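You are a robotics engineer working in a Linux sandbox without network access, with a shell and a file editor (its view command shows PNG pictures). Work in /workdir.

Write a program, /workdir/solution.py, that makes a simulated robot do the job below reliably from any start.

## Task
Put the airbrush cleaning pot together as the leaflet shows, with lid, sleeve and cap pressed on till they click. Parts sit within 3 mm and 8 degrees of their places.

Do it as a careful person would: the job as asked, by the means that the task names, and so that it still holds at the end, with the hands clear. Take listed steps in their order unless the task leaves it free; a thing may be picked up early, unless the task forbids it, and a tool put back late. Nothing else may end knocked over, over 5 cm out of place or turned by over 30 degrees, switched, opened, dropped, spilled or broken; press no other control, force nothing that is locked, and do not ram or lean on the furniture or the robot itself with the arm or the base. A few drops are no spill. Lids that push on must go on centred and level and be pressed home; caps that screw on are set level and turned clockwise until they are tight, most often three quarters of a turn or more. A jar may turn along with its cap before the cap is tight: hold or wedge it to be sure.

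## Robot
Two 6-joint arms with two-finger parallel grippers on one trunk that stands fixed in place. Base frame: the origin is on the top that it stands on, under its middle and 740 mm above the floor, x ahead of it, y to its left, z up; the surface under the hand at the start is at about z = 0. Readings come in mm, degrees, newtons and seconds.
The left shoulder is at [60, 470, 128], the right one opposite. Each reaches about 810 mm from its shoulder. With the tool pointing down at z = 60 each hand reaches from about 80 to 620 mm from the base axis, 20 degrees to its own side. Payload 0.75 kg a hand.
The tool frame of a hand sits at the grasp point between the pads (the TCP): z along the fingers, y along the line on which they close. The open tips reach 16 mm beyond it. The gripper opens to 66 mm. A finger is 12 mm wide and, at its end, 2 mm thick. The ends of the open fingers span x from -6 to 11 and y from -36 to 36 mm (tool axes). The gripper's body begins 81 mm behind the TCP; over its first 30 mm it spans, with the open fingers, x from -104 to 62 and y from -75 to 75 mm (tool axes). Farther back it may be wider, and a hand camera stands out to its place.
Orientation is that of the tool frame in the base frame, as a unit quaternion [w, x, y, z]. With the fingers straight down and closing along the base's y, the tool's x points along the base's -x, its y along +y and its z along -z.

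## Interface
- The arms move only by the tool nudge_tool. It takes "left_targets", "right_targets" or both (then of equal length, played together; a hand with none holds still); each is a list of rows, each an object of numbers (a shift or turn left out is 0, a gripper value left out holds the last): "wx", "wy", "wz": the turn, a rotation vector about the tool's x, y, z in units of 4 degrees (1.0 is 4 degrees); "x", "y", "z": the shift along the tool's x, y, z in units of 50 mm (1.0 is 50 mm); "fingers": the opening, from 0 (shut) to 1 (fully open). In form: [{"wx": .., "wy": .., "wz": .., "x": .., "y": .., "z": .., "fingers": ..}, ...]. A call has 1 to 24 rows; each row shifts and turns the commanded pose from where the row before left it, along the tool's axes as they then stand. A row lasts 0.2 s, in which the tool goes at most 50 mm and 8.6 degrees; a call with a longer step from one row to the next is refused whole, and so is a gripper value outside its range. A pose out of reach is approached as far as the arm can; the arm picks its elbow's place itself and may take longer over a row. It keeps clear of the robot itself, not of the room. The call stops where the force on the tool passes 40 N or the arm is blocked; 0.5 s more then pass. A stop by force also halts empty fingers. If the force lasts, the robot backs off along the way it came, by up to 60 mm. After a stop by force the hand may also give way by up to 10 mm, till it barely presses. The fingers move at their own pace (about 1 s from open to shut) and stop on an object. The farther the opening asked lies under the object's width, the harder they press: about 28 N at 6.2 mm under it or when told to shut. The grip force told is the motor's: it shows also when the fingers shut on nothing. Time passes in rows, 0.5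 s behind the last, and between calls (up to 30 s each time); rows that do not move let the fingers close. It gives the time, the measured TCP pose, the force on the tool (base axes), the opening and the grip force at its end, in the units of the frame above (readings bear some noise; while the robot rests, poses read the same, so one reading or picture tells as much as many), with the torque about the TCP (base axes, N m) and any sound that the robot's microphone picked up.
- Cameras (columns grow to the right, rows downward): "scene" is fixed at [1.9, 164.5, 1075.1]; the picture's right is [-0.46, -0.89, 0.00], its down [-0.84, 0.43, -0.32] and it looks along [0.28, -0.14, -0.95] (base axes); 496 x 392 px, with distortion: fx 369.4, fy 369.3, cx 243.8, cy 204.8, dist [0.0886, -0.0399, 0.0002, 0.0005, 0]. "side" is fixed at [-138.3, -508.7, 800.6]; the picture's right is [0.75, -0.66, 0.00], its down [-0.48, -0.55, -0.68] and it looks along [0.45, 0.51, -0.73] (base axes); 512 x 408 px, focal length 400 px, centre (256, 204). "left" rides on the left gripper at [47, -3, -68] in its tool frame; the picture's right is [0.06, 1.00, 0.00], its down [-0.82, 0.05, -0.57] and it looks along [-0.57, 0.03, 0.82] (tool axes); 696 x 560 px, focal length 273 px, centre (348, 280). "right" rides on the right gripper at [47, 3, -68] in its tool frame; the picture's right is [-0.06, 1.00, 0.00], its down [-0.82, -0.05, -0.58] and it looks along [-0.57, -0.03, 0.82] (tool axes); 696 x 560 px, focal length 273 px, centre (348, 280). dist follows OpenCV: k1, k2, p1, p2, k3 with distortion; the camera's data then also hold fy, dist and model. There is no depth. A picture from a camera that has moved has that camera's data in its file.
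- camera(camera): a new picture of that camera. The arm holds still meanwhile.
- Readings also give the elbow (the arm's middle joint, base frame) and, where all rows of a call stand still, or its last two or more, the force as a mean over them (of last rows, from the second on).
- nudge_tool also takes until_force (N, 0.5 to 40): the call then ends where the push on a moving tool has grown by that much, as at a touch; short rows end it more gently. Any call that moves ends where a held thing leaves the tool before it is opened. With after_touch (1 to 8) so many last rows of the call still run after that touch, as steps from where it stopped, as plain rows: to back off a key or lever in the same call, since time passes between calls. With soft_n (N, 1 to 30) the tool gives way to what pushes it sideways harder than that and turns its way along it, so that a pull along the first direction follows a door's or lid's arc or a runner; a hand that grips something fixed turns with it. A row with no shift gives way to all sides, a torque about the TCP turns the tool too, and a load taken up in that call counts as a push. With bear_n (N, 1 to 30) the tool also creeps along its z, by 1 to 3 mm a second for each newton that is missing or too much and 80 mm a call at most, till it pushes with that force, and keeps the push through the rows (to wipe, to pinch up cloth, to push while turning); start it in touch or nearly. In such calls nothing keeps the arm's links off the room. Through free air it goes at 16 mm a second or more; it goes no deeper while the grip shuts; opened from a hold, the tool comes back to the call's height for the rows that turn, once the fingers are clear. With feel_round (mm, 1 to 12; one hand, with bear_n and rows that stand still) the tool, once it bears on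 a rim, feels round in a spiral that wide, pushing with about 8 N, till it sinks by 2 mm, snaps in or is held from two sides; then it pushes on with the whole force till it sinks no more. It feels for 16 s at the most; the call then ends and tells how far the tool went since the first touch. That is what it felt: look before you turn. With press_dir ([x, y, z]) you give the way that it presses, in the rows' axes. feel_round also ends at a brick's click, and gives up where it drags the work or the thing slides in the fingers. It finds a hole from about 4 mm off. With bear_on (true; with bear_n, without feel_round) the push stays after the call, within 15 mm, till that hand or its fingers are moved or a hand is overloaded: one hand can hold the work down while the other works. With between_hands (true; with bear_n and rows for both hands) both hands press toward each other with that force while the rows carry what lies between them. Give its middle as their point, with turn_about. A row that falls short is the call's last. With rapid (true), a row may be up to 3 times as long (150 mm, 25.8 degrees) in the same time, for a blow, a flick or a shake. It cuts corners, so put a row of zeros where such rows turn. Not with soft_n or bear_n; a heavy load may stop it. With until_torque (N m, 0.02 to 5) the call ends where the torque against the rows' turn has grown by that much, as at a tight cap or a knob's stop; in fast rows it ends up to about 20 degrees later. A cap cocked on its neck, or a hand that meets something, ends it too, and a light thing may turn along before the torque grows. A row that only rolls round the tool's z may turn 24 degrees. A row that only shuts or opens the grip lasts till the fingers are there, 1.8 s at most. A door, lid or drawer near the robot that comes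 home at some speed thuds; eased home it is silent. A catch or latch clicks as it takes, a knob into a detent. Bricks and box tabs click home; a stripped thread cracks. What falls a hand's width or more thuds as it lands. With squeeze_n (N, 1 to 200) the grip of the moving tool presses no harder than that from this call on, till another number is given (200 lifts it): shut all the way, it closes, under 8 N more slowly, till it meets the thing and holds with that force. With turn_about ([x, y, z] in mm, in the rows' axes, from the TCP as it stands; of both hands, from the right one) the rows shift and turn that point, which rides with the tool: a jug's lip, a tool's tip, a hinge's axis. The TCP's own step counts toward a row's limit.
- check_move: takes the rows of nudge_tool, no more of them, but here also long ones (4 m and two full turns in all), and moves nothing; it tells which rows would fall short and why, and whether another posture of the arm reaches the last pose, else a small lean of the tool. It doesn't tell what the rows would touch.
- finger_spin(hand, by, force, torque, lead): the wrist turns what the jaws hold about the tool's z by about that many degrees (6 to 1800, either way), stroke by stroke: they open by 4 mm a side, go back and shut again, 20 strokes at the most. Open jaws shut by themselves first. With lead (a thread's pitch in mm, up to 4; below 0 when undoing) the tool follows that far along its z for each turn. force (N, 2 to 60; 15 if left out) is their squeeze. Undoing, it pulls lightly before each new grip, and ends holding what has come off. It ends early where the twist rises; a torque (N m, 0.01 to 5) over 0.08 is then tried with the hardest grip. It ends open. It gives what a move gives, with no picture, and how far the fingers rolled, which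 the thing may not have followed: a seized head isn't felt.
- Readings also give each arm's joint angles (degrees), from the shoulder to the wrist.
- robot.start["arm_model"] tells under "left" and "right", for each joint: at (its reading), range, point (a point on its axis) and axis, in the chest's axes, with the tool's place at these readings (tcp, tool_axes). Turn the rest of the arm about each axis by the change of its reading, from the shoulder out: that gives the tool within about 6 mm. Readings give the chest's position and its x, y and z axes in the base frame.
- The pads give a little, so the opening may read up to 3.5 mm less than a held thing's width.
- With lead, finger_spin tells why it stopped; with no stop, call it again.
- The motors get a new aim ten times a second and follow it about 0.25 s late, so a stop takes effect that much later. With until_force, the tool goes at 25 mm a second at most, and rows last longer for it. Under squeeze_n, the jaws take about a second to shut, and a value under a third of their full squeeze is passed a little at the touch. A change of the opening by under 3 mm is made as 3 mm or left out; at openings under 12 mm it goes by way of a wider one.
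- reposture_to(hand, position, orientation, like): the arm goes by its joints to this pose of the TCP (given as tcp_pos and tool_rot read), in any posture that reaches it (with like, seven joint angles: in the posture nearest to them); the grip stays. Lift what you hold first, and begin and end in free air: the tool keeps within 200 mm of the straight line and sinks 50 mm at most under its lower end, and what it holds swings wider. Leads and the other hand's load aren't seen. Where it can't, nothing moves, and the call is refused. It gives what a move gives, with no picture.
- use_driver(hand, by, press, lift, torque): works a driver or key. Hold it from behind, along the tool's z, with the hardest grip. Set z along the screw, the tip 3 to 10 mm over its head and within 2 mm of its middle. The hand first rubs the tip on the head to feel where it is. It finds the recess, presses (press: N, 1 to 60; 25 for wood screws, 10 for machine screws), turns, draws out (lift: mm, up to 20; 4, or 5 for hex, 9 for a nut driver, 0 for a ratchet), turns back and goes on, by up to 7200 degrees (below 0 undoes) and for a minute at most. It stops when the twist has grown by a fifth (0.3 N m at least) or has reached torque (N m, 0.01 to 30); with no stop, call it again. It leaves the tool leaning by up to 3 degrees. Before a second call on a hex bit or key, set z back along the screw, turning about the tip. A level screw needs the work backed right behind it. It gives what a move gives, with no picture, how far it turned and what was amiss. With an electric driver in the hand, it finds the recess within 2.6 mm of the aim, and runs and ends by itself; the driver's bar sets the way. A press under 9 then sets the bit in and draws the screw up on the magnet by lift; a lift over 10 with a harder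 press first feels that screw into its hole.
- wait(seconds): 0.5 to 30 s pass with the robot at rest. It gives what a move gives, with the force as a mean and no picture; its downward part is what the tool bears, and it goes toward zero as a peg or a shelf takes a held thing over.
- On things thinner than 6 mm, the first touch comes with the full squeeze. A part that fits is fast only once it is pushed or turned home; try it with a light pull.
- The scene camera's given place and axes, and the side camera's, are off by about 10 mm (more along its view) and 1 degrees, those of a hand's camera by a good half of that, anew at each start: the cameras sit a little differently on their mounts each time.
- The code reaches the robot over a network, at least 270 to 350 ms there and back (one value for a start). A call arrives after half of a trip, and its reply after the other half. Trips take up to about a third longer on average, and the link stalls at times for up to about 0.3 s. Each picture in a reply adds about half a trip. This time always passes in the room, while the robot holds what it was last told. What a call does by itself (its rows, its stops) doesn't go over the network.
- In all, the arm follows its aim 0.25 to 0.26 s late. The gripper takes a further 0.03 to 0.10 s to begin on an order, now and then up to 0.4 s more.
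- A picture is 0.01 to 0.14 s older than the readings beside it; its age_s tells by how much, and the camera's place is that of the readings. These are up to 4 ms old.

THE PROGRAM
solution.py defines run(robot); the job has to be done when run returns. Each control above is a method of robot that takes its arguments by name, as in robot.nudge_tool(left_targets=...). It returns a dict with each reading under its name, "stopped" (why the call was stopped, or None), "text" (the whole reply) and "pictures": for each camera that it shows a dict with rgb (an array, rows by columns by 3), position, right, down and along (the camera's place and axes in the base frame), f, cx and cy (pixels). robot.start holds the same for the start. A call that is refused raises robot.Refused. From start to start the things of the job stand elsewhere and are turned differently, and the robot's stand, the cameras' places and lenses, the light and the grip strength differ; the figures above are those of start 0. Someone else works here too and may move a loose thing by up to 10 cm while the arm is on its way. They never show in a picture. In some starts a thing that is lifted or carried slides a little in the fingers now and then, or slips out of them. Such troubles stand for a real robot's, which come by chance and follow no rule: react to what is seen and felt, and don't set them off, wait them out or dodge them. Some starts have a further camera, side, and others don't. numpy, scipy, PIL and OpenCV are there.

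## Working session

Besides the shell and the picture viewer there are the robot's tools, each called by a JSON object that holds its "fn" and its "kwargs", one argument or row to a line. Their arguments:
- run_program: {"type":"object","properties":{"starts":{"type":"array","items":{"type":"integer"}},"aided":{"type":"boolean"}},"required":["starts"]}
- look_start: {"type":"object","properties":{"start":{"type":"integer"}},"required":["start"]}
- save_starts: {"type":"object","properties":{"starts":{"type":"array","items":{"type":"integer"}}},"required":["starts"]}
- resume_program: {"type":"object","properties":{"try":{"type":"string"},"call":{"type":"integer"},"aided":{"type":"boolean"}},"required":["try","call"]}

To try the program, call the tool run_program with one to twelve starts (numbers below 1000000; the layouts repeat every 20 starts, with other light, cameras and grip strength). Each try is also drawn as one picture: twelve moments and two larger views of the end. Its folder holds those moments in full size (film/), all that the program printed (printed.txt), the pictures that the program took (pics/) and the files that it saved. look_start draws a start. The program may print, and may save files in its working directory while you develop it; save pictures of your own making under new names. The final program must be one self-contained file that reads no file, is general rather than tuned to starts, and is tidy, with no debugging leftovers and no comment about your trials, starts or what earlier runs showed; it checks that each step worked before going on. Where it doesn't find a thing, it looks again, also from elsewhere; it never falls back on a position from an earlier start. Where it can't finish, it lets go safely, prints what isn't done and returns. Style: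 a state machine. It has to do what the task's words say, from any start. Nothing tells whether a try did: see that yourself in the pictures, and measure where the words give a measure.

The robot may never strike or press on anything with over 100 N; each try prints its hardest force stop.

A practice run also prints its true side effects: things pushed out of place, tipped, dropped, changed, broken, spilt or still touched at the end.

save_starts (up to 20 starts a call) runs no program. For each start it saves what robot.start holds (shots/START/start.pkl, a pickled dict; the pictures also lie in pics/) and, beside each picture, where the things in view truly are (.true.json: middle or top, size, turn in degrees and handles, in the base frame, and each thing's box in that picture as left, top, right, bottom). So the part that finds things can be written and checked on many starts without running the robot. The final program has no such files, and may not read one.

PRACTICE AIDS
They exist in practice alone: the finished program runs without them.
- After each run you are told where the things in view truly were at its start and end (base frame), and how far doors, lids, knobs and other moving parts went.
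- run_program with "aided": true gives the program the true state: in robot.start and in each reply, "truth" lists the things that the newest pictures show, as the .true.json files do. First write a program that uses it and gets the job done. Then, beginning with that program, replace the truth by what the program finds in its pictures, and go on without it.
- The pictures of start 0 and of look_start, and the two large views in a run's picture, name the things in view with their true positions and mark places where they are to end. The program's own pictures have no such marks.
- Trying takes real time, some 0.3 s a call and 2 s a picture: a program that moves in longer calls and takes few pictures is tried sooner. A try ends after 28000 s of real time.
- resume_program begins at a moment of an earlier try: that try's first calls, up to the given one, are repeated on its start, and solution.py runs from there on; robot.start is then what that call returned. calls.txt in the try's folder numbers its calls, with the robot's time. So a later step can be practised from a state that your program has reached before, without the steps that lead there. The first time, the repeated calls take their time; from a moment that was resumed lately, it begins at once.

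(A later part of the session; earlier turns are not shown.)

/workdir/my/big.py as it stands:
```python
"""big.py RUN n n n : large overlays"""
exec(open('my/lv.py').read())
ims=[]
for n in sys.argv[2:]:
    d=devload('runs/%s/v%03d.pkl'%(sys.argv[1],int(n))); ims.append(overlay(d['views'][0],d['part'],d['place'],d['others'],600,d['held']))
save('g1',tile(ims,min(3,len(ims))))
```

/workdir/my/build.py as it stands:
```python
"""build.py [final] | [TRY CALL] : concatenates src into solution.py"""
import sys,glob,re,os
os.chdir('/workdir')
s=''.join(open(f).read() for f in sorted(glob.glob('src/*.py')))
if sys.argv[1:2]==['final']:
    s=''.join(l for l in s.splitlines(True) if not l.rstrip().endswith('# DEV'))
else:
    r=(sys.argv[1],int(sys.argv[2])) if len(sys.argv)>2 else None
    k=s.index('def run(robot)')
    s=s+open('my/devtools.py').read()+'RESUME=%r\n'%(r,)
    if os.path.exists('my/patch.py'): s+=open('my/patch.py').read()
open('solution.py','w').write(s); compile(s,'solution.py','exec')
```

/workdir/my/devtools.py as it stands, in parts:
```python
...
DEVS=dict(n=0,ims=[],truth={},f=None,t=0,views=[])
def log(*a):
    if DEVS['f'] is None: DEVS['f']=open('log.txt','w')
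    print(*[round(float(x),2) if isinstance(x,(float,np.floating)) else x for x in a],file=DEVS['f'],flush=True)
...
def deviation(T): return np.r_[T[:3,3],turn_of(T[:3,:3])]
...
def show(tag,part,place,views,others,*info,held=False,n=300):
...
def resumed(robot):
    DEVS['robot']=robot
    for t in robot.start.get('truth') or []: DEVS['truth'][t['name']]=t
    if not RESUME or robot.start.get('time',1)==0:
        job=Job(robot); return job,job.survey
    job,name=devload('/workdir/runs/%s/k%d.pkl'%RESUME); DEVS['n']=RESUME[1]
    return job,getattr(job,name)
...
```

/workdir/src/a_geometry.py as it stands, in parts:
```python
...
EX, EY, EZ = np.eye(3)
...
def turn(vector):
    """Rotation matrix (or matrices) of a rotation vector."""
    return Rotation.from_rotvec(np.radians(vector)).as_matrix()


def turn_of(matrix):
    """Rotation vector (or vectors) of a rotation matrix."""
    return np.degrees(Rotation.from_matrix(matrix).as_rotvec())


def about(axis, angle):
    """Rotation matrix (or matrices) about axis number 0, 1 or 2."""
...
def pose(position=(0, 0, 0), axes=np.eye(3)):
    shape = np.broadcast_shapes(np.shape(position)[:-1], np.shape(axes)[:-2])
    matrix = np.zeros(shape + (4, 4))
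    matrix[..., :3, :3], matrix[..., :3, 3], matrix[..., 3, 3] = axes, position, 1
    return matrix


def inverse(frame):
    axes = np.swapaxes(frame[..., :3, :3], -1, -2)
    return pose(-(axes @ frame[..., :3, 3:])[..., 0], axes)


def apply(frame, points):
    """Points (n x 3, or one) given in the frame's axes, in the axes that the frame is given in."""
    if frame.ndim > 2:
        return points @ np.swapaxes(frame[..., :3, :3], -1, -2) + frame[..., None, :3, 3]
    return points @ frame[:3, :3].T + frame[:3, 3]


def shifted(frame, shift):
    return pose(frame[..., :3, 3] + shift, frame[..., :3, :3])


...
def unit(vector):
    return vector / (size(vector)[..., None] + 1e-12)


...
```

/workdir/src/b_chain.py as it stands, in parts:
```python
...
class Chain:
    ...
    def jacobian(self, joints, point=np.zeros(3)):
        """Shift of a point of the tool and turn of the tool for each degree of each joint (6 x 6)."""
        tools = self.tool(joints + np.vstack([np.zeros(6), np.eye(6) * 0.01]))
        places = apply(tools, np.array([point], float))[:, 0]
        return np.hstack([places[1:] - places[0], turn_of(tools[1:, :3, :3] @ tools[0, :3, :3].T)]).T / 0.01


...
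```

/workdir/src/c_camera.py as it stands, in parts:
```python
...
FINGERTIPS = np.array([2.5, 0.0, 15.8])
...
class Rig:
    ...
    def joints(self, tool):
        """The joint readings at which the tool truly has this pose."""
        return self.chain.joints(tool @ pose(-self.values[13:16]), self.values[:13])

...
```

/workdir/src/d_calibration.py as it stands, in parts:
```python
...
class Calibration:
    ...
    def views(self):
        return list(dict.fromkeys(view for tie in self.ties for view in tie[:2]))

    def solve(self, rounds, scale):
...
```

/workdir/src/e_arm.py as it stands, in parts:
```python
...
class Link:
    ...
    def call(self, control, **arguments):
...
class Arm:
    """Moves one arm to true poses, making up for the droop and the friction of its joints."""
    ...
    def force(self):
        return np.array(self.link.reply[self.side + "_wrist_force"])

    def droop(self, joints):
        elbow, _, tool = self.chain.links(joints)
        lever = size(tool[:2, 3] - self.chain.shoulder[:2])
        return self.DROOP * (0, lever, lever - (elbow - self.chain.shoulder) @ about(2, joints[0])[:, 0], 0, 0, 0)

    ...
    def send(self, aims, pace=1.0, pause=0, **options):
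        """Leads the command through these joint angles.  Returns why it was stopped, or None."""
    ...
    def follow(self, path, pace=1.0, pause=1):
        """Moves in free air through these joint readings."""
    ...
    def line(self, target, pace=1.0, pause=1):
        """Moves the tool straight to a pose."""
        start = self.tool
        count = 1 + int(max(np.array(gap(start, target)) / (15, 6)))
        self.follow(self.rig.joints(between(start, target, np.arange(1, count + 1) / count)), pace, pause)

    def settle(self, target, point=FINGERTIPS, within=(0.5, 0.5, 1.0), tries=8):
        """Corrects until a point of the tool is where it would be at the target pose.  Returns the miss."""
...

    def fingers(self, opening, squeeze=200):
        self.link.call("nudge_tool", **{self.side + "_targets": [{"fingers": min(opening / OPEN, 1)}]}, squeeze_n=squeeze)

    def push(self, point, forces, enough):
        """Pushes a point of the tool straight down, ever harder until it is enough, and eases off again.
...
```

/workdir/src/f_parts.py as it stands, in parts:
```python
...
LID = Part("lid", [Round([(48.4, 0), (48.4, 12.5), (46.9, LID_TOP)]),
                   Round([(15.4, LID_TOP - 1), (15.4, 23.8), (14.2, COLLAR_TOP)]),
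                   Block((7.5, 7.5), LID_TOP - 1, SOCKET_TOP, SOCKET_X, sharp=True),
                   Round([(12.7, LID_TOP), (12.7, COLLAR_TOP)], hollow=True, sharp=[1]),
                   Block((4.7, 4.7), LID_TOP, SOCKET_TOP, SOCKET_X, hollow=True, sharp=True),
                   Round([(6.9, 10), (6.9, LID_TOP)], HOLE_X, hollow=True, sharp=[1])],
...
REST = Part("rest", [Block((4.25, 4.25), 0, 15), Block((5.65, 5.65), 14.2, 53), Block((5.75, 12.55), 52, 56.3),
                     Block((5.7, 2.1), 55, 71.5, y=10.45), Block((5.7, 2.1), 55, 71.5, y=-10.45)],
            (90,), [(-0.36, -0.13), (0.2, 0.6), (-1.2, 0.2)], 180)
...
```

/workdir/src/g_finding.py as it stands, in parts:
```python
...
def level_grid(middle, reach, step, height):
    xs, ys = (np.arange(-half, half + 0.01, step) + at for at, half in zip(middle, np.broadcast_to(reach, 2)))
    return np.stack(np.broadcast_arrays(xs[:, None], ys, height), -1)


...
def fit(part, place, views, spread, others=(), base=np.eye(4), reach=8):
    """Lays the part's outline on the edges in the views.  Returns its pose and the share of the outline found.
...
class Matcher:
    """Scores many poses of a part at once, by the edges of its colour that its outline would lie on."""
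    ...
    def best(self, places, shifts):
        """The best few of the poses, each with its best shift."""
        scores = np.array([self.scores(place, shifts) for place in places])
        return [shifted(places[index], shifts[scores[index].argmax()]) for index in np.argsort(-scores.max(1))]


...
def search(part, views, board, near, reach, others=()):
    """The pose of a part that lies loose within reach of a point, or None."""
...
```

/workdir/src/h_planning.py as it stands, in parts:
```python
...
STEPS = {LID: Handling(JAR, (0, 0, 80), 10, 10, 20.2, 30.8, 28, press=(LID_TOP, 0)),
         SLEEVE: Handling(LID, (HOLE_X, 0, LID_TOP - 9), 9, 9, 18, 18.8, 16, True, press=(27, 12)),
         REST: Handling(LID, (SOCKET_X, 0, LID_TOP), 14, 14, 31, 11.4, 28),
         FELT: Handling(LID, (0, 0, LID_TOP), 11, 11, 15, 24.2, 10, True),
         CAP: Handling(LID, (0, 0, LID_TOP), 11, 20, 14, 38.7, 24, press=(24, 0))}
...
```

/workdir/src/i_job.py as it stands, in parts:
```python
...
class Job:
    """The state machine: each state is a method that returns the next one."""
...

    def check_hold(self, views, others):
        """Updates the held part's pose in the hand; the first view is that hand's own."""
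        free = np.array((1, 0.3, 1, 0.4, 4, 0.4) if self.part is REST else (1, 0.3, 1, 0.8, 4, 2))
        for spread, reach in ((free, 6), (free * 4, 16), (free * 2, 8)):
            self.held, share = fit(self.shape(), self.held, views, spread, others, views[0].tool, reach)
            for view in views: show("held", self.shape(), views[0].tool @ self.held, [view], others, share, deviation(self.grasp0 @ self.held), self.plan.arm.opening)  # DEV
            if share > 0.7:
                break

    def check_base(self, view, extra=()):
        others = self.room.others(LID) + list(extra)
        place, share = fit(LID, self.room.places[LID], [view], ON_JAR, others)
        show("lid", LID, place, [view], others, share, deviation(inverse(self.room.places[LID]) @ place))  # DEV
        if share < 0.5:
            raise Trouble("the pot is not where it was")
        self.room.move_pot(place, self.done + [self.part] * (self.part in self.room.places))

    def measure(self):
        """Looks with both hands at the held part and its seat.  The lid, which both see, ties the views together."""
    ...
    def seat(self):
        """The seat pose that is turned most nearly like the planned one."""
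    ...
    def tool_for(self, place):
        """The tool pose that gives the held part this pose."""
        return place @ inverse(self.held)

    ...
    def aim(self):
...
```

```bash
cd /workdir; grep -E ' held rest' runs/016_start3/log.txt | tr -s ' ' | cut -c1-70 | sed -n '2,9p'; python my/big.py 016_start3 12 13 17
```

```text
 4 held rest 0.88 [-0.48 0.32 -0.85 0.42 0.43 0.92] 10.8
 5 held rest 0.88 [-0.48 0.32 -0.85 0.42 0.43 0.92] 10.8
 8 held rest 0.92 [-0.66 0.34 -0.67 0.47 0.47 0.95] 10.8
 9 held rest 0.92 [-0.66 0.34 -0.67 0.47 0.47 0.95] 10.8
 12 held rest 0.61 [ 0.33 0.43 -0.76 0.61 -3.83 0.99] 10.8
 13 held rest 0.61 [ 0.33 0.43 -0.76 0.61 -3.83 0.99] 10.8
 14 held rest 0.63 [-5.42 0.37 -1.25 0.27 0.49 1.55] 10.8
 15 held rest 0.63 [-5.42 0.37 -1.25 0.27 0.49 1.55] 10.8
```

View /workdir/pics/g1.png

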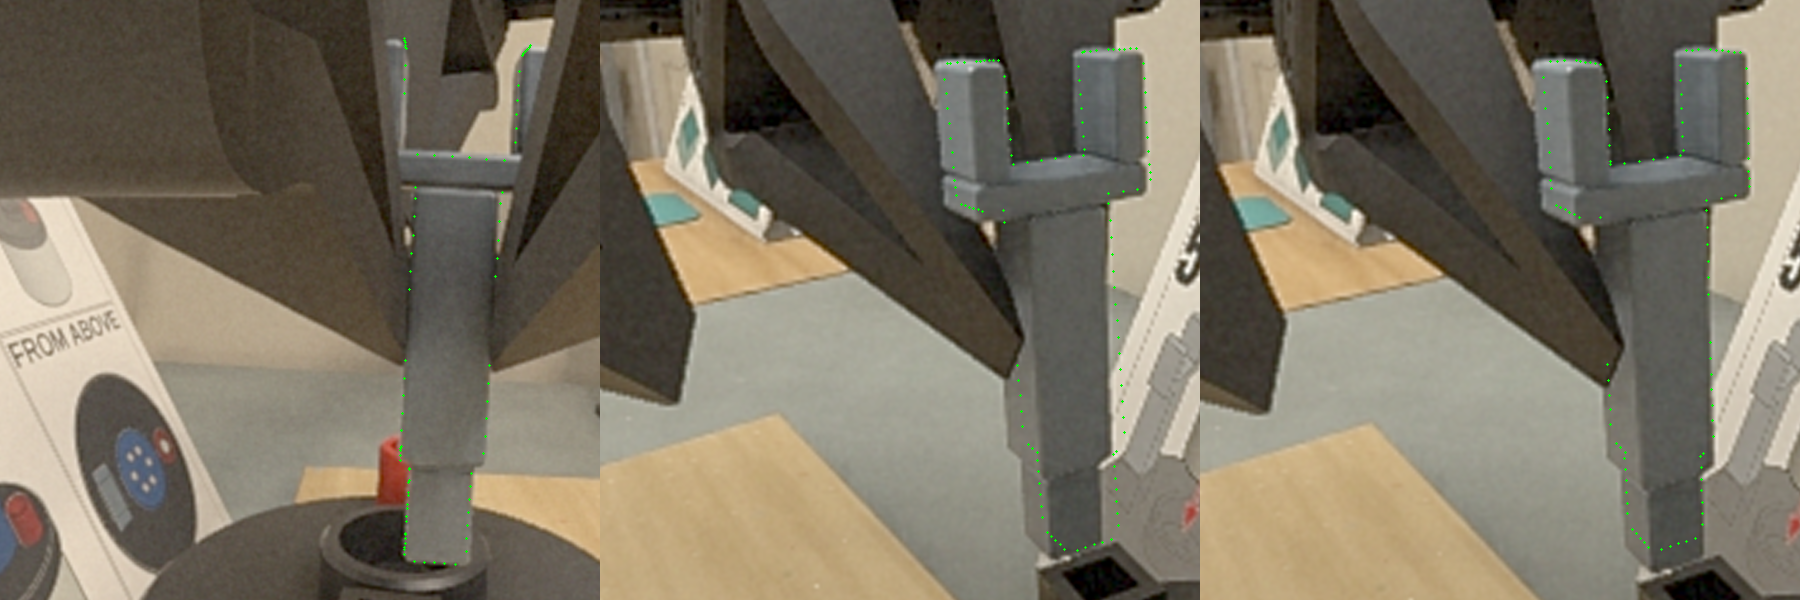

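```bash
cd /workdir
cat > my/patch.py <<'E'
def run(robot):
    job, state = resumed(robot)
    arm=job.plan.arm
    arm.line(shifted(arm.tool,EZ*40),.5,pause=2); arm.line(shifted(arm.tool,EZ*-12),.3,pause=2)
    q0=arm.joints; a0=arm.aim.copy(); T0=arm.tool; foot=job.held[:3,3]
    dq=arm.rig.joints(shifted(T0,-EZ))-q0
    log('dq per mm',dq*10)
    def note(tag): log(tag,'aim',arm.aim-a0,'err',arm.joints-q0-(arm.aim-a0),'foot',apply(arm.tool,foot)-apply(T0,foot))
    for k in range(3): arm.send([arm.aim]); note('zero')
    for k in range(2): job.link.call('wait',seconds=1); note('wait')
    for k in range(1,9): arm.send([a0+dq*k*.5]); note('half')
    for k in range(1,5): arm.send([a0+dq*(4+k*2)]); note('two ')
    for k in range(1,4): arm.send(list(a0+dq*(12+(k-1)*5+np.linspace(.25,5,20)[:,None]))); note('slow')
E
python my/build.py 014_start3 166
```

```text
(no output)
```

{"fn": "resume_program", "kwargs": {
  "try": "014_start3",
  "call": 166,
  "aided": true
}}

```text
start 3: the program ran to its end; ended at 360 s after 22 calls; force stops 0; side effects: pot rest is still touched; picture: runs/017_start3/film.png
truly, at the start (base frame, mm): glass jar middle [348.0, 13.0, 57.0], turned 26.0 degrees; forked rest middle [203.0, 286.0, 18.0], turned -164.0 degrees; felt filter middle [235.0, 170.0, 22.0], turned 29.0 degrees; pot lid middle [208.0, 78.0, 26.0], turned 76.0 degrees; rubber inlet sleeve middle [220.0, -265.0, 21.0], turned -89.0 degrees; filter cap middle [325.0, -162.0, 24.0], turned -45.0 degrees; cleaning pot leaflet middle [528.0, -12.0, 133.0], turned -90.0 degrees; work board middle [255.0, 27.0, 12.0], turned -88.0 degrees
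truly, at the end (base frame, mm): glass jar middle [349.0, 12.0, 57.0], turned 27.0 degrees; forked rest middle [352.0, 47.0, 183.0], turned -92.0 degrees; felt filter middle [235.0, 170.0, 22.0], turned 29.0 degrees; pot lid middle [349.0, 12.0, 106.0], turned -92.0 degrees; rubber inlet sleeve middle [348.0, -19.0, 111.0], turned -176.0 degrees; filter cap middle [325.0, -162.0, 24.0], turned -45.0 degrees; work board middle [255.0, 27.0, 12.0], turned -88.0 degrees; cleaning pot leaflet middle [528.0, -12.0, 133.0], turned -90.0 degrees
```

```bash
cd /workdir; cat runs/017_start3/log.txt | sed 's/aim \[[^]]*\]//' | cut -c1-200
```

```text
dq per mm [-0.01  0.53  1.27 -1.27 -0.97  1.98]
zero  err [-0.06 -0.08  0.16  0.03 -0.26  0.01] foot [ 0.1   0.11 -0.38]
zero  err [ 0.02  0.02  0.15 -0.13 -0.06  0.21] foot [-0.04  0.2  -0.89]
zero  err [ 0.01  0.01  0.2  -0.1  -0.12  0.14] foot [-0.05  0.34 -1.19]
wait  err [-0.02  0.04  0.19 -0.03 -0.08  0.05] foot [-0.4   0.31 -1.5 ]
wait  err [-0.03  0.03  0.27 -0.03 -0.16  0.02] foot [-0.42  0.45 -1.99]
half  err [ 0.03  0.14  0.18  0.03 -0.03 -0.01] foot [-0.1   0.62 -3.  ]
half  err [ 0.02  0.11  0.16 -0.08 -0.06  0.14] foot [-0.06  0.31 -2.88]
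half  err [ 0.01  0.08  0.17 -0.14 -0.13  0.2 ] foot [ 0.07  0.13 -2.96]
half  err [ 0.01  0.07  0.16 -0.13 -0.12  0.18] foot [ 0.05  0.13 -3.36]
half  err [-0.02  0.08  0.06 -0.07 -0.1   0.07] foot [ 0.05 -0.17 -3.46]
half  err [-0.03  0.06  0.06 -0.05 -0.09  0.04] foot [-0.06 -0.17 -3.75]
half  err [ 0.03  0.05  0.14 -0.24 -0.19  0.2 ] foot [ 0.42 -0.08 -4.22]
half  err [-0.03  0.    0.3   0.02 -0.37  0.06] foot [ 0.28  0.54 -6.02]
two   err [-0.02 -0.04  0.03  0.29 -0.14 -0.24] foot [ 0.39  0.58 -6.42]
two   err [-0.05 -0.08  0.13  0.23 -0.32 -0.09] foot [ 0.51  0.56 -8.67]
two   err [-0.07 -0.03  0.09  0.2  -0.31 -0.07] foot [  0.52   0.36 -10.75]
two   err [-0.07 -0.04 -0.03  0.23 -0.27 -0.24] foot [  0.64   0.11 -11.92]
slow  err [-0.09 -0.11  0.33 -0.09 -0.35  0.19] foot [ -0.54   0.63 -18.13]
slow  err [-0.06  0.02  0.18 -0.05  0.03  0.16] foot [ -1.3    0.87 -23.5 ]
slow  err [-0.07 -0.2   0.26 -0.17 -0.08  0.23] foot [ -1.43   1.14 -26.9 ]
```

```bash
cd /workdir; cat > my/patch.py <<'E'
def run(robot):
    job, state = resumed(robot)
    arm=job.plan.arm; foot=job.held[:3,3]; T0=shifted(arm.tool,EZ*30); rng=np.random.default_rng(1)
    for rep in range(3):
      for mode,gain,dz in (('raw',.6,1),('raw',1,1),('flip',.6,1),('half',.6,1),('raw6',.6,1),('raw',.6,.4)):
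        arm.line(shifted(T0,EZ*8),.3); arm.line(T0,.2)
        goal=apply(T0,foot); M=[]
        for k in range(12):
            miss=goal-apply(arm.tool,foot); M.append(miss)
            J=arm.chain.jacobian(arm.joints,foot)
            step=np.linalg.solve(J,[0,0,-dz,0,0,0])
            if mode=='raw6': step+=np.linalg.solve(J,[gain*miss[0],gain*miss[1],0,0,0,0])
            else:
                A=J[:3][:,[0,3,4]]*np.array([1,1,.3])[:,None]
                step[[0,3,4]]+=gain*np.linalg.solve(A.T@A+np.eye(3)*.5,A.T@[miss[0],miss[1],0])
            if mode[:3]=='raw': arm.send([arm.aim+step])
            elif mode=='flip': arm.follow([arm.joints+step],pause=0)
            else:
                arm.FRICTION=Arm.FRICTION*(.6,1,1,.4,.4,.4); arm.follow([arm.joints+step],pause=0); del arm.FRICTION
        M=np.array(M); log(mode,gain,dz,'first',M[0,:2],'rms',np.sqrt((M[4:,:2]**2).mean(0)),'in .4:',(np.abs(M[4:,:2]).max(1)<.4).mean(),'dz',np.diff(M[:,2]).mean(),np.diff(M[:,2]).std())
        arm.follow([arm.joints],pause=0)
E
python my/build.py 014_start3 166
```

```text
(no output)
```

{"fn": "resume_program", "kwargs": {
  "try": "014_start3",
  "call": 166,
  "aided": true
}}

```text
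start 3: the program ran to its end; ended at 636 s after 270 calls; force stops 0; side effects: pot rest is still touched; picture: runs/018_start3/film.png
truly, at the start (base frame, mm): glass jar middle [348.0, 13.0, 57.0], turned 26.0 degrees; forked rest middle [203.0, 286.0, 18.0], turned -164.0 degrees; felt filter middle [235.0, 170.0, 22.0], turned 29.0 degrees; pot lid middle [208.0, 78.0, 26.0], turned 76.0 degrees; rubber inlet sleeve middle [220.0, -265.0, 21.0], turned -89.0 degrees; filter cap middle [325.0, -162.0, 24.0], turned -45.0 degrees; cleaning pot leaflet middle [528.0, -12.0, 133.0], turned -90.0 degrees; work board middle [255.0, 27.0, 12.0], turned -88.0 degrees
truly, at the end (base frame, mm): glass jar middle [349.0, 12.0, 57.0], turned 27.0 degrees; forked rest middle [351.0, 47.0, 209.0], turned -92.0 degrees; felt filter middle [235.0, 170.0, 22.0], turned 29.0 degrees; pot lid middle [349.0, 12.0, 106.0], turned -92.0 degrees; rubber inlet sleeve middle [348.0, -19.0, 111.0], turned -176.0 degrees; filter cap middle [325.0, -162.0, 24.0], turned -45.0 degrees; cleaning pot leaflet middle [528.0, -12.0, 133.0], turned -90.0 degrees; work board middle [255.0, 27.0, 12.0], turned -88.0 degrees
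```

```bash
cd /workdir; sort -s -k1,3 runs/018_start3/log.txt | cut -c1-200
```

```text
flip 0.6 1 first [0.74 0.7 ] rms [0.37 0.25] in .4: 0.38 dz 1.87 0.73
flip 0.6 1 first [-0.42 -0.89] rms [0.63 0.36] in .4: 0.12 dz 2.07 1.09
flip 0.6 1 first [ 0.53 -1.17] rms [0.41 0.46] in .4: 0.5 dz 1.86 0.5
half 0.6 1 first [-0.17  1.04] rms [1.24 0.96] in .4: 0.0 dz 3.04 0.57
half 0.6 1 first [0.51 0.17] rms [1.23 0.45] in .4: 0.12 dz 2.49 0.95
half 0.6 1 first [0.99 0.92] rms [0.66 0.46] in .4: 0.25 dz 1.65 0.63
raw 0.6 0.4 first [ 0.8  -0.01] rms [0.57 0.64] in .4: 0.12 dz 0.64 0.61
raw 0.6 0.4 first [ 2.07 -0.92] rms [0.57 0.24] in .4: 0.12 dz -0.02 0.32
raw 0.6 0.4 first [ 1.33 -1.31] rms [0.58 0.85] in .4: 0.12 dz 0.03 0.67
raw 0.6 1 first [ 1.47 -0.66] rms [0.79 0.72] in .4: 0.12 dz 1.07 0.74
raw 0.6 1 first [ 0.33 -0.83] rms [0.45 0.2 ] in .4: 0.5 dz 0.43 0.8
raw 0.6 1 first [-1.25  0.45] rms [0.94 0.49] in .4: 0.25 dz 0.83 0.9
raw 1 1 first [0.51 1.03] rms [0.3  0.42] in .4: 0.5 dz 1.03 0.73
raw 1 1 first [0.75 0.13] rms [0.47 0.4 ] in .4: 0.25 dz 1.02 0.61
raw 1 1 first [0.98 0.24] rms [0.83 0.74] in .4: 0.25 dz 1.07 0.95
raw6 0.6 1 first [-0.58  0.21] rms [0.54 0.47] in .4: 0.25 dz 1.24 0.78
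raw6 0.6 1 first [ 2.13 -1.15] rms [0.59 0.43] in .4: 0.25 dz 1.22 0.96
raw6 0.6 1 first [ 1.39 -0.25] rms [0.22 0.15] in .4: 0.88 dz 1.03 0.58
```

```bash
cd /workdir
python - <<'E'
s=open('src/i_job.py').read()
a=s.index('    def check_hold('); b=s.index('    def check_base(')
s=s[:a]+'''    def check_hold(self, views, others):
        """Updates the held part's pose in the hand; the first view is that hand's own."""
        shape, tool = self.shape(), views[0].tool
        spread = (1.5, 0.3, 1.5, 0.3, 4, 0.3) if self.part is REST else (1.5, 0.3, 1.5, 1, 4, 3)
        fits = [fit(shape, self.held, views, spread, others, tool, 5)]
        if fits[0][1] < 0.85:
            pivots = pose(FINGERTIPS, about(1, np.arange(-24, 25, 3))) @ pose(-FINGERTIPS)
            shifts = level_grid((0, 0), 9, 1.0, 0).reshape(-1, 3)[:, [0, 2, 1]] @ tool[:3, :3].T
            for place in Matcher(shape, views, others).best(tool @ pivots @ self.held, shifts)[:3]:
                fits.append(fit(shape, inverse(tool) @ place, views, spread, others, tool, 4))
        self.held, share = max(fits, key=lambda found: found[1])
        for view in views: show("held", shape, tool @ self.held, [view], others, [round(f[1], 2) for f in fits], deviation(self.grasp0 @ self.held), self.plan.arm.opening)  # DEV

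'''+s[b:]
open('src/i_job.py','w').write(s)
E
cat > my/patch.py <<'E'
def run(robot):
    job, state = resumed(robot)
    job.aim()
    arm=job.plan.arm; step=STEPS[REST]
    where = lambda: deviation(inverse(job.seat()) @ arm.tool @ job.held)[:3]
    def at(x,y,z,tilt=(0,0,0)): return job.tool_for(job.seat()@pose((x,y,z),turn(np.array(tilt,float))))
    for trial in range(20):
        foot=job.held[:3,3]
        out=job.seat()[:3,:3].T@unit((arm.tool[:3,3]-arm.chain.shoulder)*(1,1,0)); o=np.sign(out[:2])
        if trial%2==0:
            arm.settle(at(0,0,16.5),foot,(.7,.7,1.6),6); b=where()
            down=[float(v) for v in -arm.tool[2,:3]]
            r=job.link.call('nudge_tool',left_targets=[{'x':0.}]*10,bear_n=5,feel_round=3,press_dir=down)
            arm.play=np.zeros(6); arm.aim=arm.joints-arm.droop(arm.joints)
            log('FEEL',b,where(),arm.force,(r['stopped'] or '')[30:70],DEVS['t'])
        else:
            tilt=np.array([-7*o[1],7*o[0],0])
            arm.line(at(*(-2*o),19.5,tilt),.3)
            arm.settle(at(*(-2*o),17,tilt),foot,(.8,.8,1.6),6); b=where()
            arm.line(at(*(-2*o),13,tilt),.1,pause=0); c=where()
            J=arm.chain.jacobian(arm.joints,foot); q=arm.joints; R=job.seat()[:3,:3]; P=[]
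            for k in range(1,5):
                F=R@np.r_[o*.7*k,-7]; d=np.linalg.solve(J,np.r_[R@np.r_[o*.7*k,-.4*k],0,0,0])
                arm.send([q-arm.droop(q)+d+np.degrees(J[:3].T@F)/arm.STIFFNESS],.2,pause=1); P.append(where())
                if where()[2]<12: break
            log('TILT',b,c,*P)
        if where()[2]<12.3:
            arm.line(at(*where()[:2],6),.1); log('   then',where(),arm.force)
        arm.line(at(*where()[:2],21),.15,pause=2)
        arm.line(at(0,0,21),.15,pause=2)
        L0=job.room.places[LID]; job.measure(); log('   pot moved',deviation(inverse(L0)@job.room.places[LID])[[0,1,5]],'held',deviation(job.grasp0@job.held))
E
python my/build.py 014_start3 166
```

```text
(no output)
```

{"fn": "resume_program", "kwargs": {
  "try": "014_start3",
  "call": 166,
  "aided": true
}}

```text
start 3: the program crashed; ended at 513 s after 90 calls; force stops 0; side effects: pot rest is still touched; picture: runs/019_start3/film.png
truly, at the start (base frame, mm): glass jar middle [348.0, 13.0, 57.0], turned 26.0 degrees; forked rest middle [203.0, 286.0, 18.0], turned -164.0 degrees; felt filter middle [235.0, 170.0, 22.0], turned 29.0 degrees; pot lid middle [208.0, 78.0, 26.0], turned 76.0 degrees; rubber inlet sleeve middle [220.0, -265.0, 21.0], turned -89.0 degrees; filter cap middle [325.0, -162.0, 24.0], turned -45.0 degrees; cleaning pot leaflet middle [528.0, -12.0, 133.0], turned -90.0 degrees; work board middle [255.0, 27.0, 12.0], turned -88.0 degrees
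truly, at the end (base frame, mm): glass jar middle [359.0, 20.0, 57.0], turned 38.0 degrees; forked rest middle [353.0, 39.0, 155.0], turned -80.0 degrees; felt filter middle [235.0, 169.0, 22.0], turned 29.0 degrees; pot lid middle [359.0, 20.0, 106.0], turned -80.0 degrees; rubber inlet sleeve middle [364.0, -11.0, 111.0], turned -165.0 degrees; filter cap middle [325.0, -162.0, 24.0], turned -45.0 degrees; work board middle [255.0, 27.0, 12.0], turned -88.0 degrees; cleaning pot leaflet middle [528.0, -12.0, 133.0], turned -90.0 degrees
Traceback (most recent call last):
  File "solution.py", line 1666, in run
    L0=job.room.places[LID]; job.measure(); log('   pot moved',deviation(inverse(L0)@job.room.places[LID])[[0,1,5]],'held',deviation(job.grasp0@job.held))
                             ~~~~~~~~~~~^^
  File "solution.py", line 1340, in measure
    self.check_base(own, [load])
    ~~~~~~~~~~~~~~~^^^^^^^^^^^^^
  File "solution.py", line 1327, in check_base
    raise Trouble("the pot is not where it was")
<run_path>.Trouble: the pot is not where it was
```

```bash
cd /workdir; cat > my/r1.sh <<'E'
python -c "
import sys,re
for l in sys.stdin: print(re.sub(r' +',' ',re.sub(r'-?\d+\.\d+',lambda m:'%.1f'%float(m.group()),l.rstrip())).replace('[ ','[').replace(' ]',']')[:${1:-200}])"
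E
grep -E 'FEEL|TILT|then|pot mov' runs/019_start3/log.txt | sh my/r1.sh
```

```text
FEEL [0.1 -1.4 15.4] [5.9 0.7 13.9] [2.8 -2.6 7.7] 355.6
 pot moved [-2.6 0.0 2.8] held [5.6 0.6 0.8 0.5 2.7 0.9]
TILT [-0.8 -2.6 18.4] [-0.8 -1.9 15.] [-1.6 -1.4 12.7] [-1.6 -1.3 12.6] [-1.5 -1.1 12.6] [-0.5 -0.1 12.8]
 pot moved [1.6 1.4 1.3] held [-1.0 0.4 -0.1 0.3 1.1 0.9]
FEEL [0.3 0.1 16.1] [4.2 0.2 13.6] [-8. 7. 9.4] 405.1
 pot moved [2.1 1.7 0.0] held [-0.9 0.4 -0.3 0.4 0.7 0.9]
TILT [-1.6 -2.0 18.0] [-1.3 -3.9 14.2] [-1.3 -3.8 14.1] [-1.4 -3.8 14.1] [-1.6 -3.6 14.1] [-1.4 -2.5 14.1]
 pot moved [0.6 1.1 -1.5] held [-0.8 0.4 -0.2 0.3 1.0 0.9]
FEEL [0.1 0.6 16.8] [-2.4 -1.5 14.9] [-0.3 -0.6 7.3] 453.0
 pot moved [-1.0 2.8 6.8] held [-1.9 0.3 -0.7 0.3 -0.2 1.0]
TILT [-1.9 -2.1 14.7] [-2.0 -2.2 14.5] [-2.3 -1.9 14.3] [-2.9 -1.5 13.7] [-2.6 -0.3 13.9] [-1.3 1.8 13.4]
 pot moved [1.9 2.4 3.7] held [-3.9 0.3 -0.9 0.4 0.7 1.0]
FEEL [0.3 -0.2 16.4] [6.7 -1.3 7.5] [-5.3 6.1 7.6] 505.0
 then [8.4 0.1 7.5] [-11.6 10.4 13.5]
```

```bash
cd /workdir
python - <<'E'
s=open('src/e_arm.py').read()
s=s.replace('''    def fingers(self''','''    def lower(self, target, point, step=1.0):
        """Lets a point of the tool sink, plumb and in small steps, to where it is at the target pose.

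        Ends early where the point is held up.  Returns the height that is left.
        """
        goal, heights = apply(target, point), []
        for _ in range(60):
            miss = goal - apply(self.tool, point)
            heights.append(-miss[2])
            DEVS.setdefault("trace", []).append(miss)  # DEV
            if heights[-1] < 0.5 or len(heights) > 4 and heights[-4] - heights[-1] < 0.8 * step:
                break
            twist = turn_of(target[:3, :3] @ self.tool[:3, :3].T)
            wish = np.r_[0.4 * miss[:2], -step, 0.2 * twist]
            if self.send([self.aim + np.linalg.solve(self.chain.jacobian(self.joints, point), wish)]):
                break
        self.take_stock()
        return heights[-1]

    def take_stock(self):
        """Reckons how far the joints are wound up against their friction."""
        self.play = self.aim + self.droop(self.joints) - self.joints

    def fingers(self''')
open('src/e_arm.py','w').write(s)
E
cat > my/patch.py <<'E'
def run(robot):
    job, state = resumed(robot)
    job.aim()
    arm=job.plan.arm; step=STEPS[REST]
    where = lambda: deviation(inverse(job.seat()) @ arm.tool @ job.held)
    def at(x,y,z,tilt=(0,0,0)): return job.tool_for(job.seat()@pose((x,y,z),turn(np.array(tilt,float))))
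    for trial in range(20):
        foot=job.held[:3,3]
        arm.line(at(0,0,23),.2); DEVS['trace']=[]
        left=arm.lower(at(0,0,9),foot)
        M=-np.array(DEVS['trace'])@job.seat()[:3,:3]+(0,0,9); k=np.argmax(M[:,2]<14.3) if M[:,2].min()<14.3 else len(M)-1
        log('IN ' if where()[2]<11.5 else 'out',len(M),*M[max(k-1,0):k+2],'end',where(),arm.force[2])
        if where()[2]<11.5 and trial<10: arm.lower(at(*where()[:2],0),foot,2); log('   bottom',where(),arm.force)
        arm.line(at(*where()[:2],20),.15,pause=0)
        arm.line(at(0,0,32),.3,pause=2)
        L0=job.room.places[LID]; job.measure(); log('   pot moved',deviation(inverse(L0)@job.room.places[LID])[[0,1,5]],'held',deviation(job.grasp0@job.held)[[0,2,4]])
E
python my/build.py 014_start3 166
```

```text
(no output)
```

{"fn": "resume_program", "kwargs": {
  "try": "014_start3",
  "call": 166,
  "aided": true
}}

```text
start 3: the program ran to its end; ended at 716 s after 344 calls; force stops 0; side effects: pot rest is still touched; picture: runs/020_start3/film.png
truly, at the start (base frame, mm): glass jar middle [348.0, 13.0, 57.0], turned 26.0 degrees; forked rest middle [203.0, 286.0, 18.0], turned -164.0 degrees; felt filter middle [235.0, 170.0, 22.0], turned 29.0 degrees; pot lid middle [208.0, 78.0, 26.0], turned 76.0 degrees; rubber inlet sleeve middle [220.0, -265.0, 21.0], turned -89.0 degrees; filter cap middle [325.0, -162.0, 24.0], turned -45.0 degrees; cleaning pot leaflet middle [528.0, -12.0, 133.0], turned -90.0 degrees; work board middle [255.0, 27.0, 12.0], turned -88.0 degrees
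truly, at the end (base frame, mm): glass jar middle [352.0, 9.0, 57.0], turned 23.0 degrees; forked rest middle [355.0, 38.0, 174.0], turned -97.0 degrees; felt filter middle [235.0, 169.0, 22.0], turned 29.0 degrees; pot lid middle [352.0, 9.0, 106.0], turned -96.0 degrees; rubber inlet sleeve middle [349.0, -22.0, 111.0], turned -180.0 degrees; filter cap middle [325.0, -162.0, 24.0], turned -45.0 degrees; work board middle [255.0, 27.0, 12.0], turned -88.0 degrees; cleaning pot leaflet middle [528.0, -12.0, 133.0], turned -90.0 degrees
```

```bash
cd /workdir; grep -E '^IN|^out|bottom|pot mov' runs/020_start3/log.txt | sh my/r1.sh | tr '\n' '|' | sed 's/| pot moved/ P/g' | tr '|' '\n'
```

```text
out 5 [1.3 1.6 24.0] [1.1 1.3 23.5] end [1.1 1.3 23.5 0.1 -0.4 0.3] 0.6 P [-0. 0.1 -0.0] held [-0.5 -0.4 0.8]
out 14 [-0.0 0.1 15.1] [0.2 -0.3 14.1] [0.5 -0.3 14.0] end [0.5 -0.3 13.9 0.1 -0.3 0.3] 5.2 P [0.1 -0.2 0.0] held [-0.5 -0.4 0.9]
out 15 [0.2 -0.4 14.6] [-0.0 0.0 13.9] [0.1 0.0 14.0] end [0.4 0.1 13.9 -0.2 -0.3 -0.0] 5.5 P [0.0 0.0 0.1] held [-0.3 -0.1 0.8]
out 10 [0.0 1.2 14.8] [0.0 1.1 14.2] [0.3 1.0 14.1] end [0.3 0.9 14.1 0.0 -0.3 0.3] 3.9 P [0.1 0.0 -0.1] held [-0.3 -0.2 0.8]
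out 14 [0.4 -0.5 14.3] [0.5 -0.4 14.2] [0.5 -0.4 14.2] end [0.5 -0.4 14.2 -0.2 -0.3 0.1] 6.3 P [-0.2 0.2 0.0] held [-0.3 -0.1 0.7]
out 13 [0.5 -0.1 14.8] [0.6 -0.2 14.2] [0.9 -0.1 14.2] end [1.0 -0.1 14.1 -0.2 -0.6 0.1] 6.7 P [0.5 0.0 0.0] held [-0.2 -0.2 0.6]
out 14 [0.5 -0.6 14.3] [0.6 -0.6 14.2] [0.7 -0.6 14.3] end [1.5 0.3 14.3 -0.2 -0.6 0.3] 9.4 P [-0.1 -0.1 -0.0] held [-0.4 -0.2 0.6]
out 7 [0.8 -0.2 15.7] [0.9 -0.1 15.7] end [0.9 -0.1 15.7 0.1 -0.1 -0.3] 2.4 P [-0.1 0.1 -0.0] held [-0.5 -0.3 1.0]
out 15 [0.3 -0.9 15.1] [0.5 -0.5 13.9] [0.9 -0.3 13.9] end [0.9 -0.2 13.9 0.1 -0.5 0.0] 5.9 P [0.2 0.1 0.1] held [-0.3 -0.2 0.7]
out 16 [0.3 0.2 16.6] [-0.6 0.3 14.2] [-0.4 0.4 13.9] end [-0. 0.7 13.8 0.0 -0.1 0.2] 6.0 P [0.4 -0.0 -0.3] held [-0.3 -0.2 0.7]
out 14 [-0.1 -1.8 15.8] [-1.1 -0.3 13.2] [-1.1 -0.0 13.0] end [-0.3 1.4 13.0 0.1 -0.1 0.0] 5.7 P [0.5 1.1 -1.4] held [-0.3 -0.2 0.7]
out 19 [-0.7 -0.4 14.8] [-0.3 0.1 13.8] [-0.2 0.2 13.8] end [0.1 0.8 13.5 0.1 -0.1 0.1] 7.8 P [0.7 0.6 -0.9] held [-0.4 -0.2 0.7]
out 16 [-0.5 1.1 15.4] [0.6 1.1 14.2] [0.8 0.8 14.1] end [1.0 0.8 14.1 -0.3 -0.5 0.3] 9.1 P [-0.0 -0.1 -0.1] held [-0.1 -0.2 0.6]
out 9 [-0.8 1.4 19.3] [-0.3 1.4 19.4] end [-0.3 1.4 19.4 0.3 -0.1 -0.1] 3.5 P [0.1 0.3 0.1] held [-0.3 -0.2 0.7]
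out 17 [-0.4 -1.2 14.7] [-0.6 -1.1 14.1] [-0.3 -0.8 14.0] end [-0.2 -0.6 14.0 0.0 -0.1 -0.0] 5.1 P [0.2 0.2 -0.4] held [-0.4 -0.3 0.9]
out 16 [-0.8 -0.2 14.6] [-0.7 -0.1 14.2] [-0.8 -0.1 13.7] end [-0.1 0.5 13.2 0.0 -0.4 0.1] 3.5 P [0.3 0.2 -0.3] held [-0.5 -0.1 1.0]
out 12 [0.2 0.8 15.5] [-0.1 0.1 14.2] [-0. 0.2 14.2] end [0.1 0.5 14.2 0.1 -0.2 -0.1] 4.5 P [0.3 0.2 -0.2] held [-0.5 -0.1 0.9]
out 15 [-0.1 -0.9 15.3] [-0.1 -0.7 13.9] [-0.1 -0.2 13.8] end [-0.3 0.7 13.7 -0.1 -0.2 0.3] 7.4 P [0.2 0.2 -0.3] held [-0.5 -0.2 1.0]
out 10 [0.1 -0.8 14.9] [0.2 -0.8 14.3] [0.8 -0.6 14.2] end [1.3 -0.4 14.3 -0.3 -0.1 -0.4] 3.8 P [0.1 -0.1 -0.0] held [-0.5 -0.2 0.9]
out 8 [0.4 -0.6 17.4] [0.5 -0.5 17.2] end [0.5 -0.5 17.2 -0.1 0.1 -0.1] 3.8 P [0.1 0.2 0.] held [-0.7 -0.3 1.3]
```

```bash
cd /workdir; ls; ls src my runs; wc -l src/*.py
```

```text
my
pics
runs
shots
solution.py
src
start0
my:
a.png
a1.py
a2.py
a3.py
a4.py
a5.py
a6.py
a7.py
b.png
b1.py
base.py
big.py
build.py
c.py
c1.py
c2.py
c3.py
dev.py
devtools.py
e1.py
e2.py
e3.py
e4.py
e5.py
fing.py
fm.npy
g1.py
g2.py
g3.py
k1.py
ld.py
lv.py
m0.png
m12.png
m18.png
m6.png
mont.py
mounts.pkl
p1.py
patch.py
poses10.pkl
poses15.pkl
poses4.pkl
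r1.sh
s15.txt
sheet.py
shp.py
slam.py
t1.py
v.py

runs:
002_start10
003_start10
004_start10
004_start15
004_start4
005_start10
006_start10
006_start4
007_start0
007_start1
007_start12
007_start15
007_start17
007_start19
007_start2
007_start3
007_start5
007_start6
007_start7
007_start9
008_start1
008_start2
009_start2
010_start2
011_start1
011_start2
011_start3
012_start2
013_start2
014_start3
015_start3
016_start3
017_start3
018_start3
019_start3
020_start3

src:
a_geometry.py
b_chain.py
c_camera.py
d_calibration.py
e_arm.py
f_parts.py
g_finding.py
h_planning.py
i_job.py
   99 src/a_geometry.py
   83 src/b_chain.py
  230 src/c_camera.py
  157 src/d_calibration.py
  162 src/e_arm.py
  143 src/f_parts.py
  174 src/g_finding.py
  224 src/h_planning.py
  328 src/i_job.py
 1600 total
```

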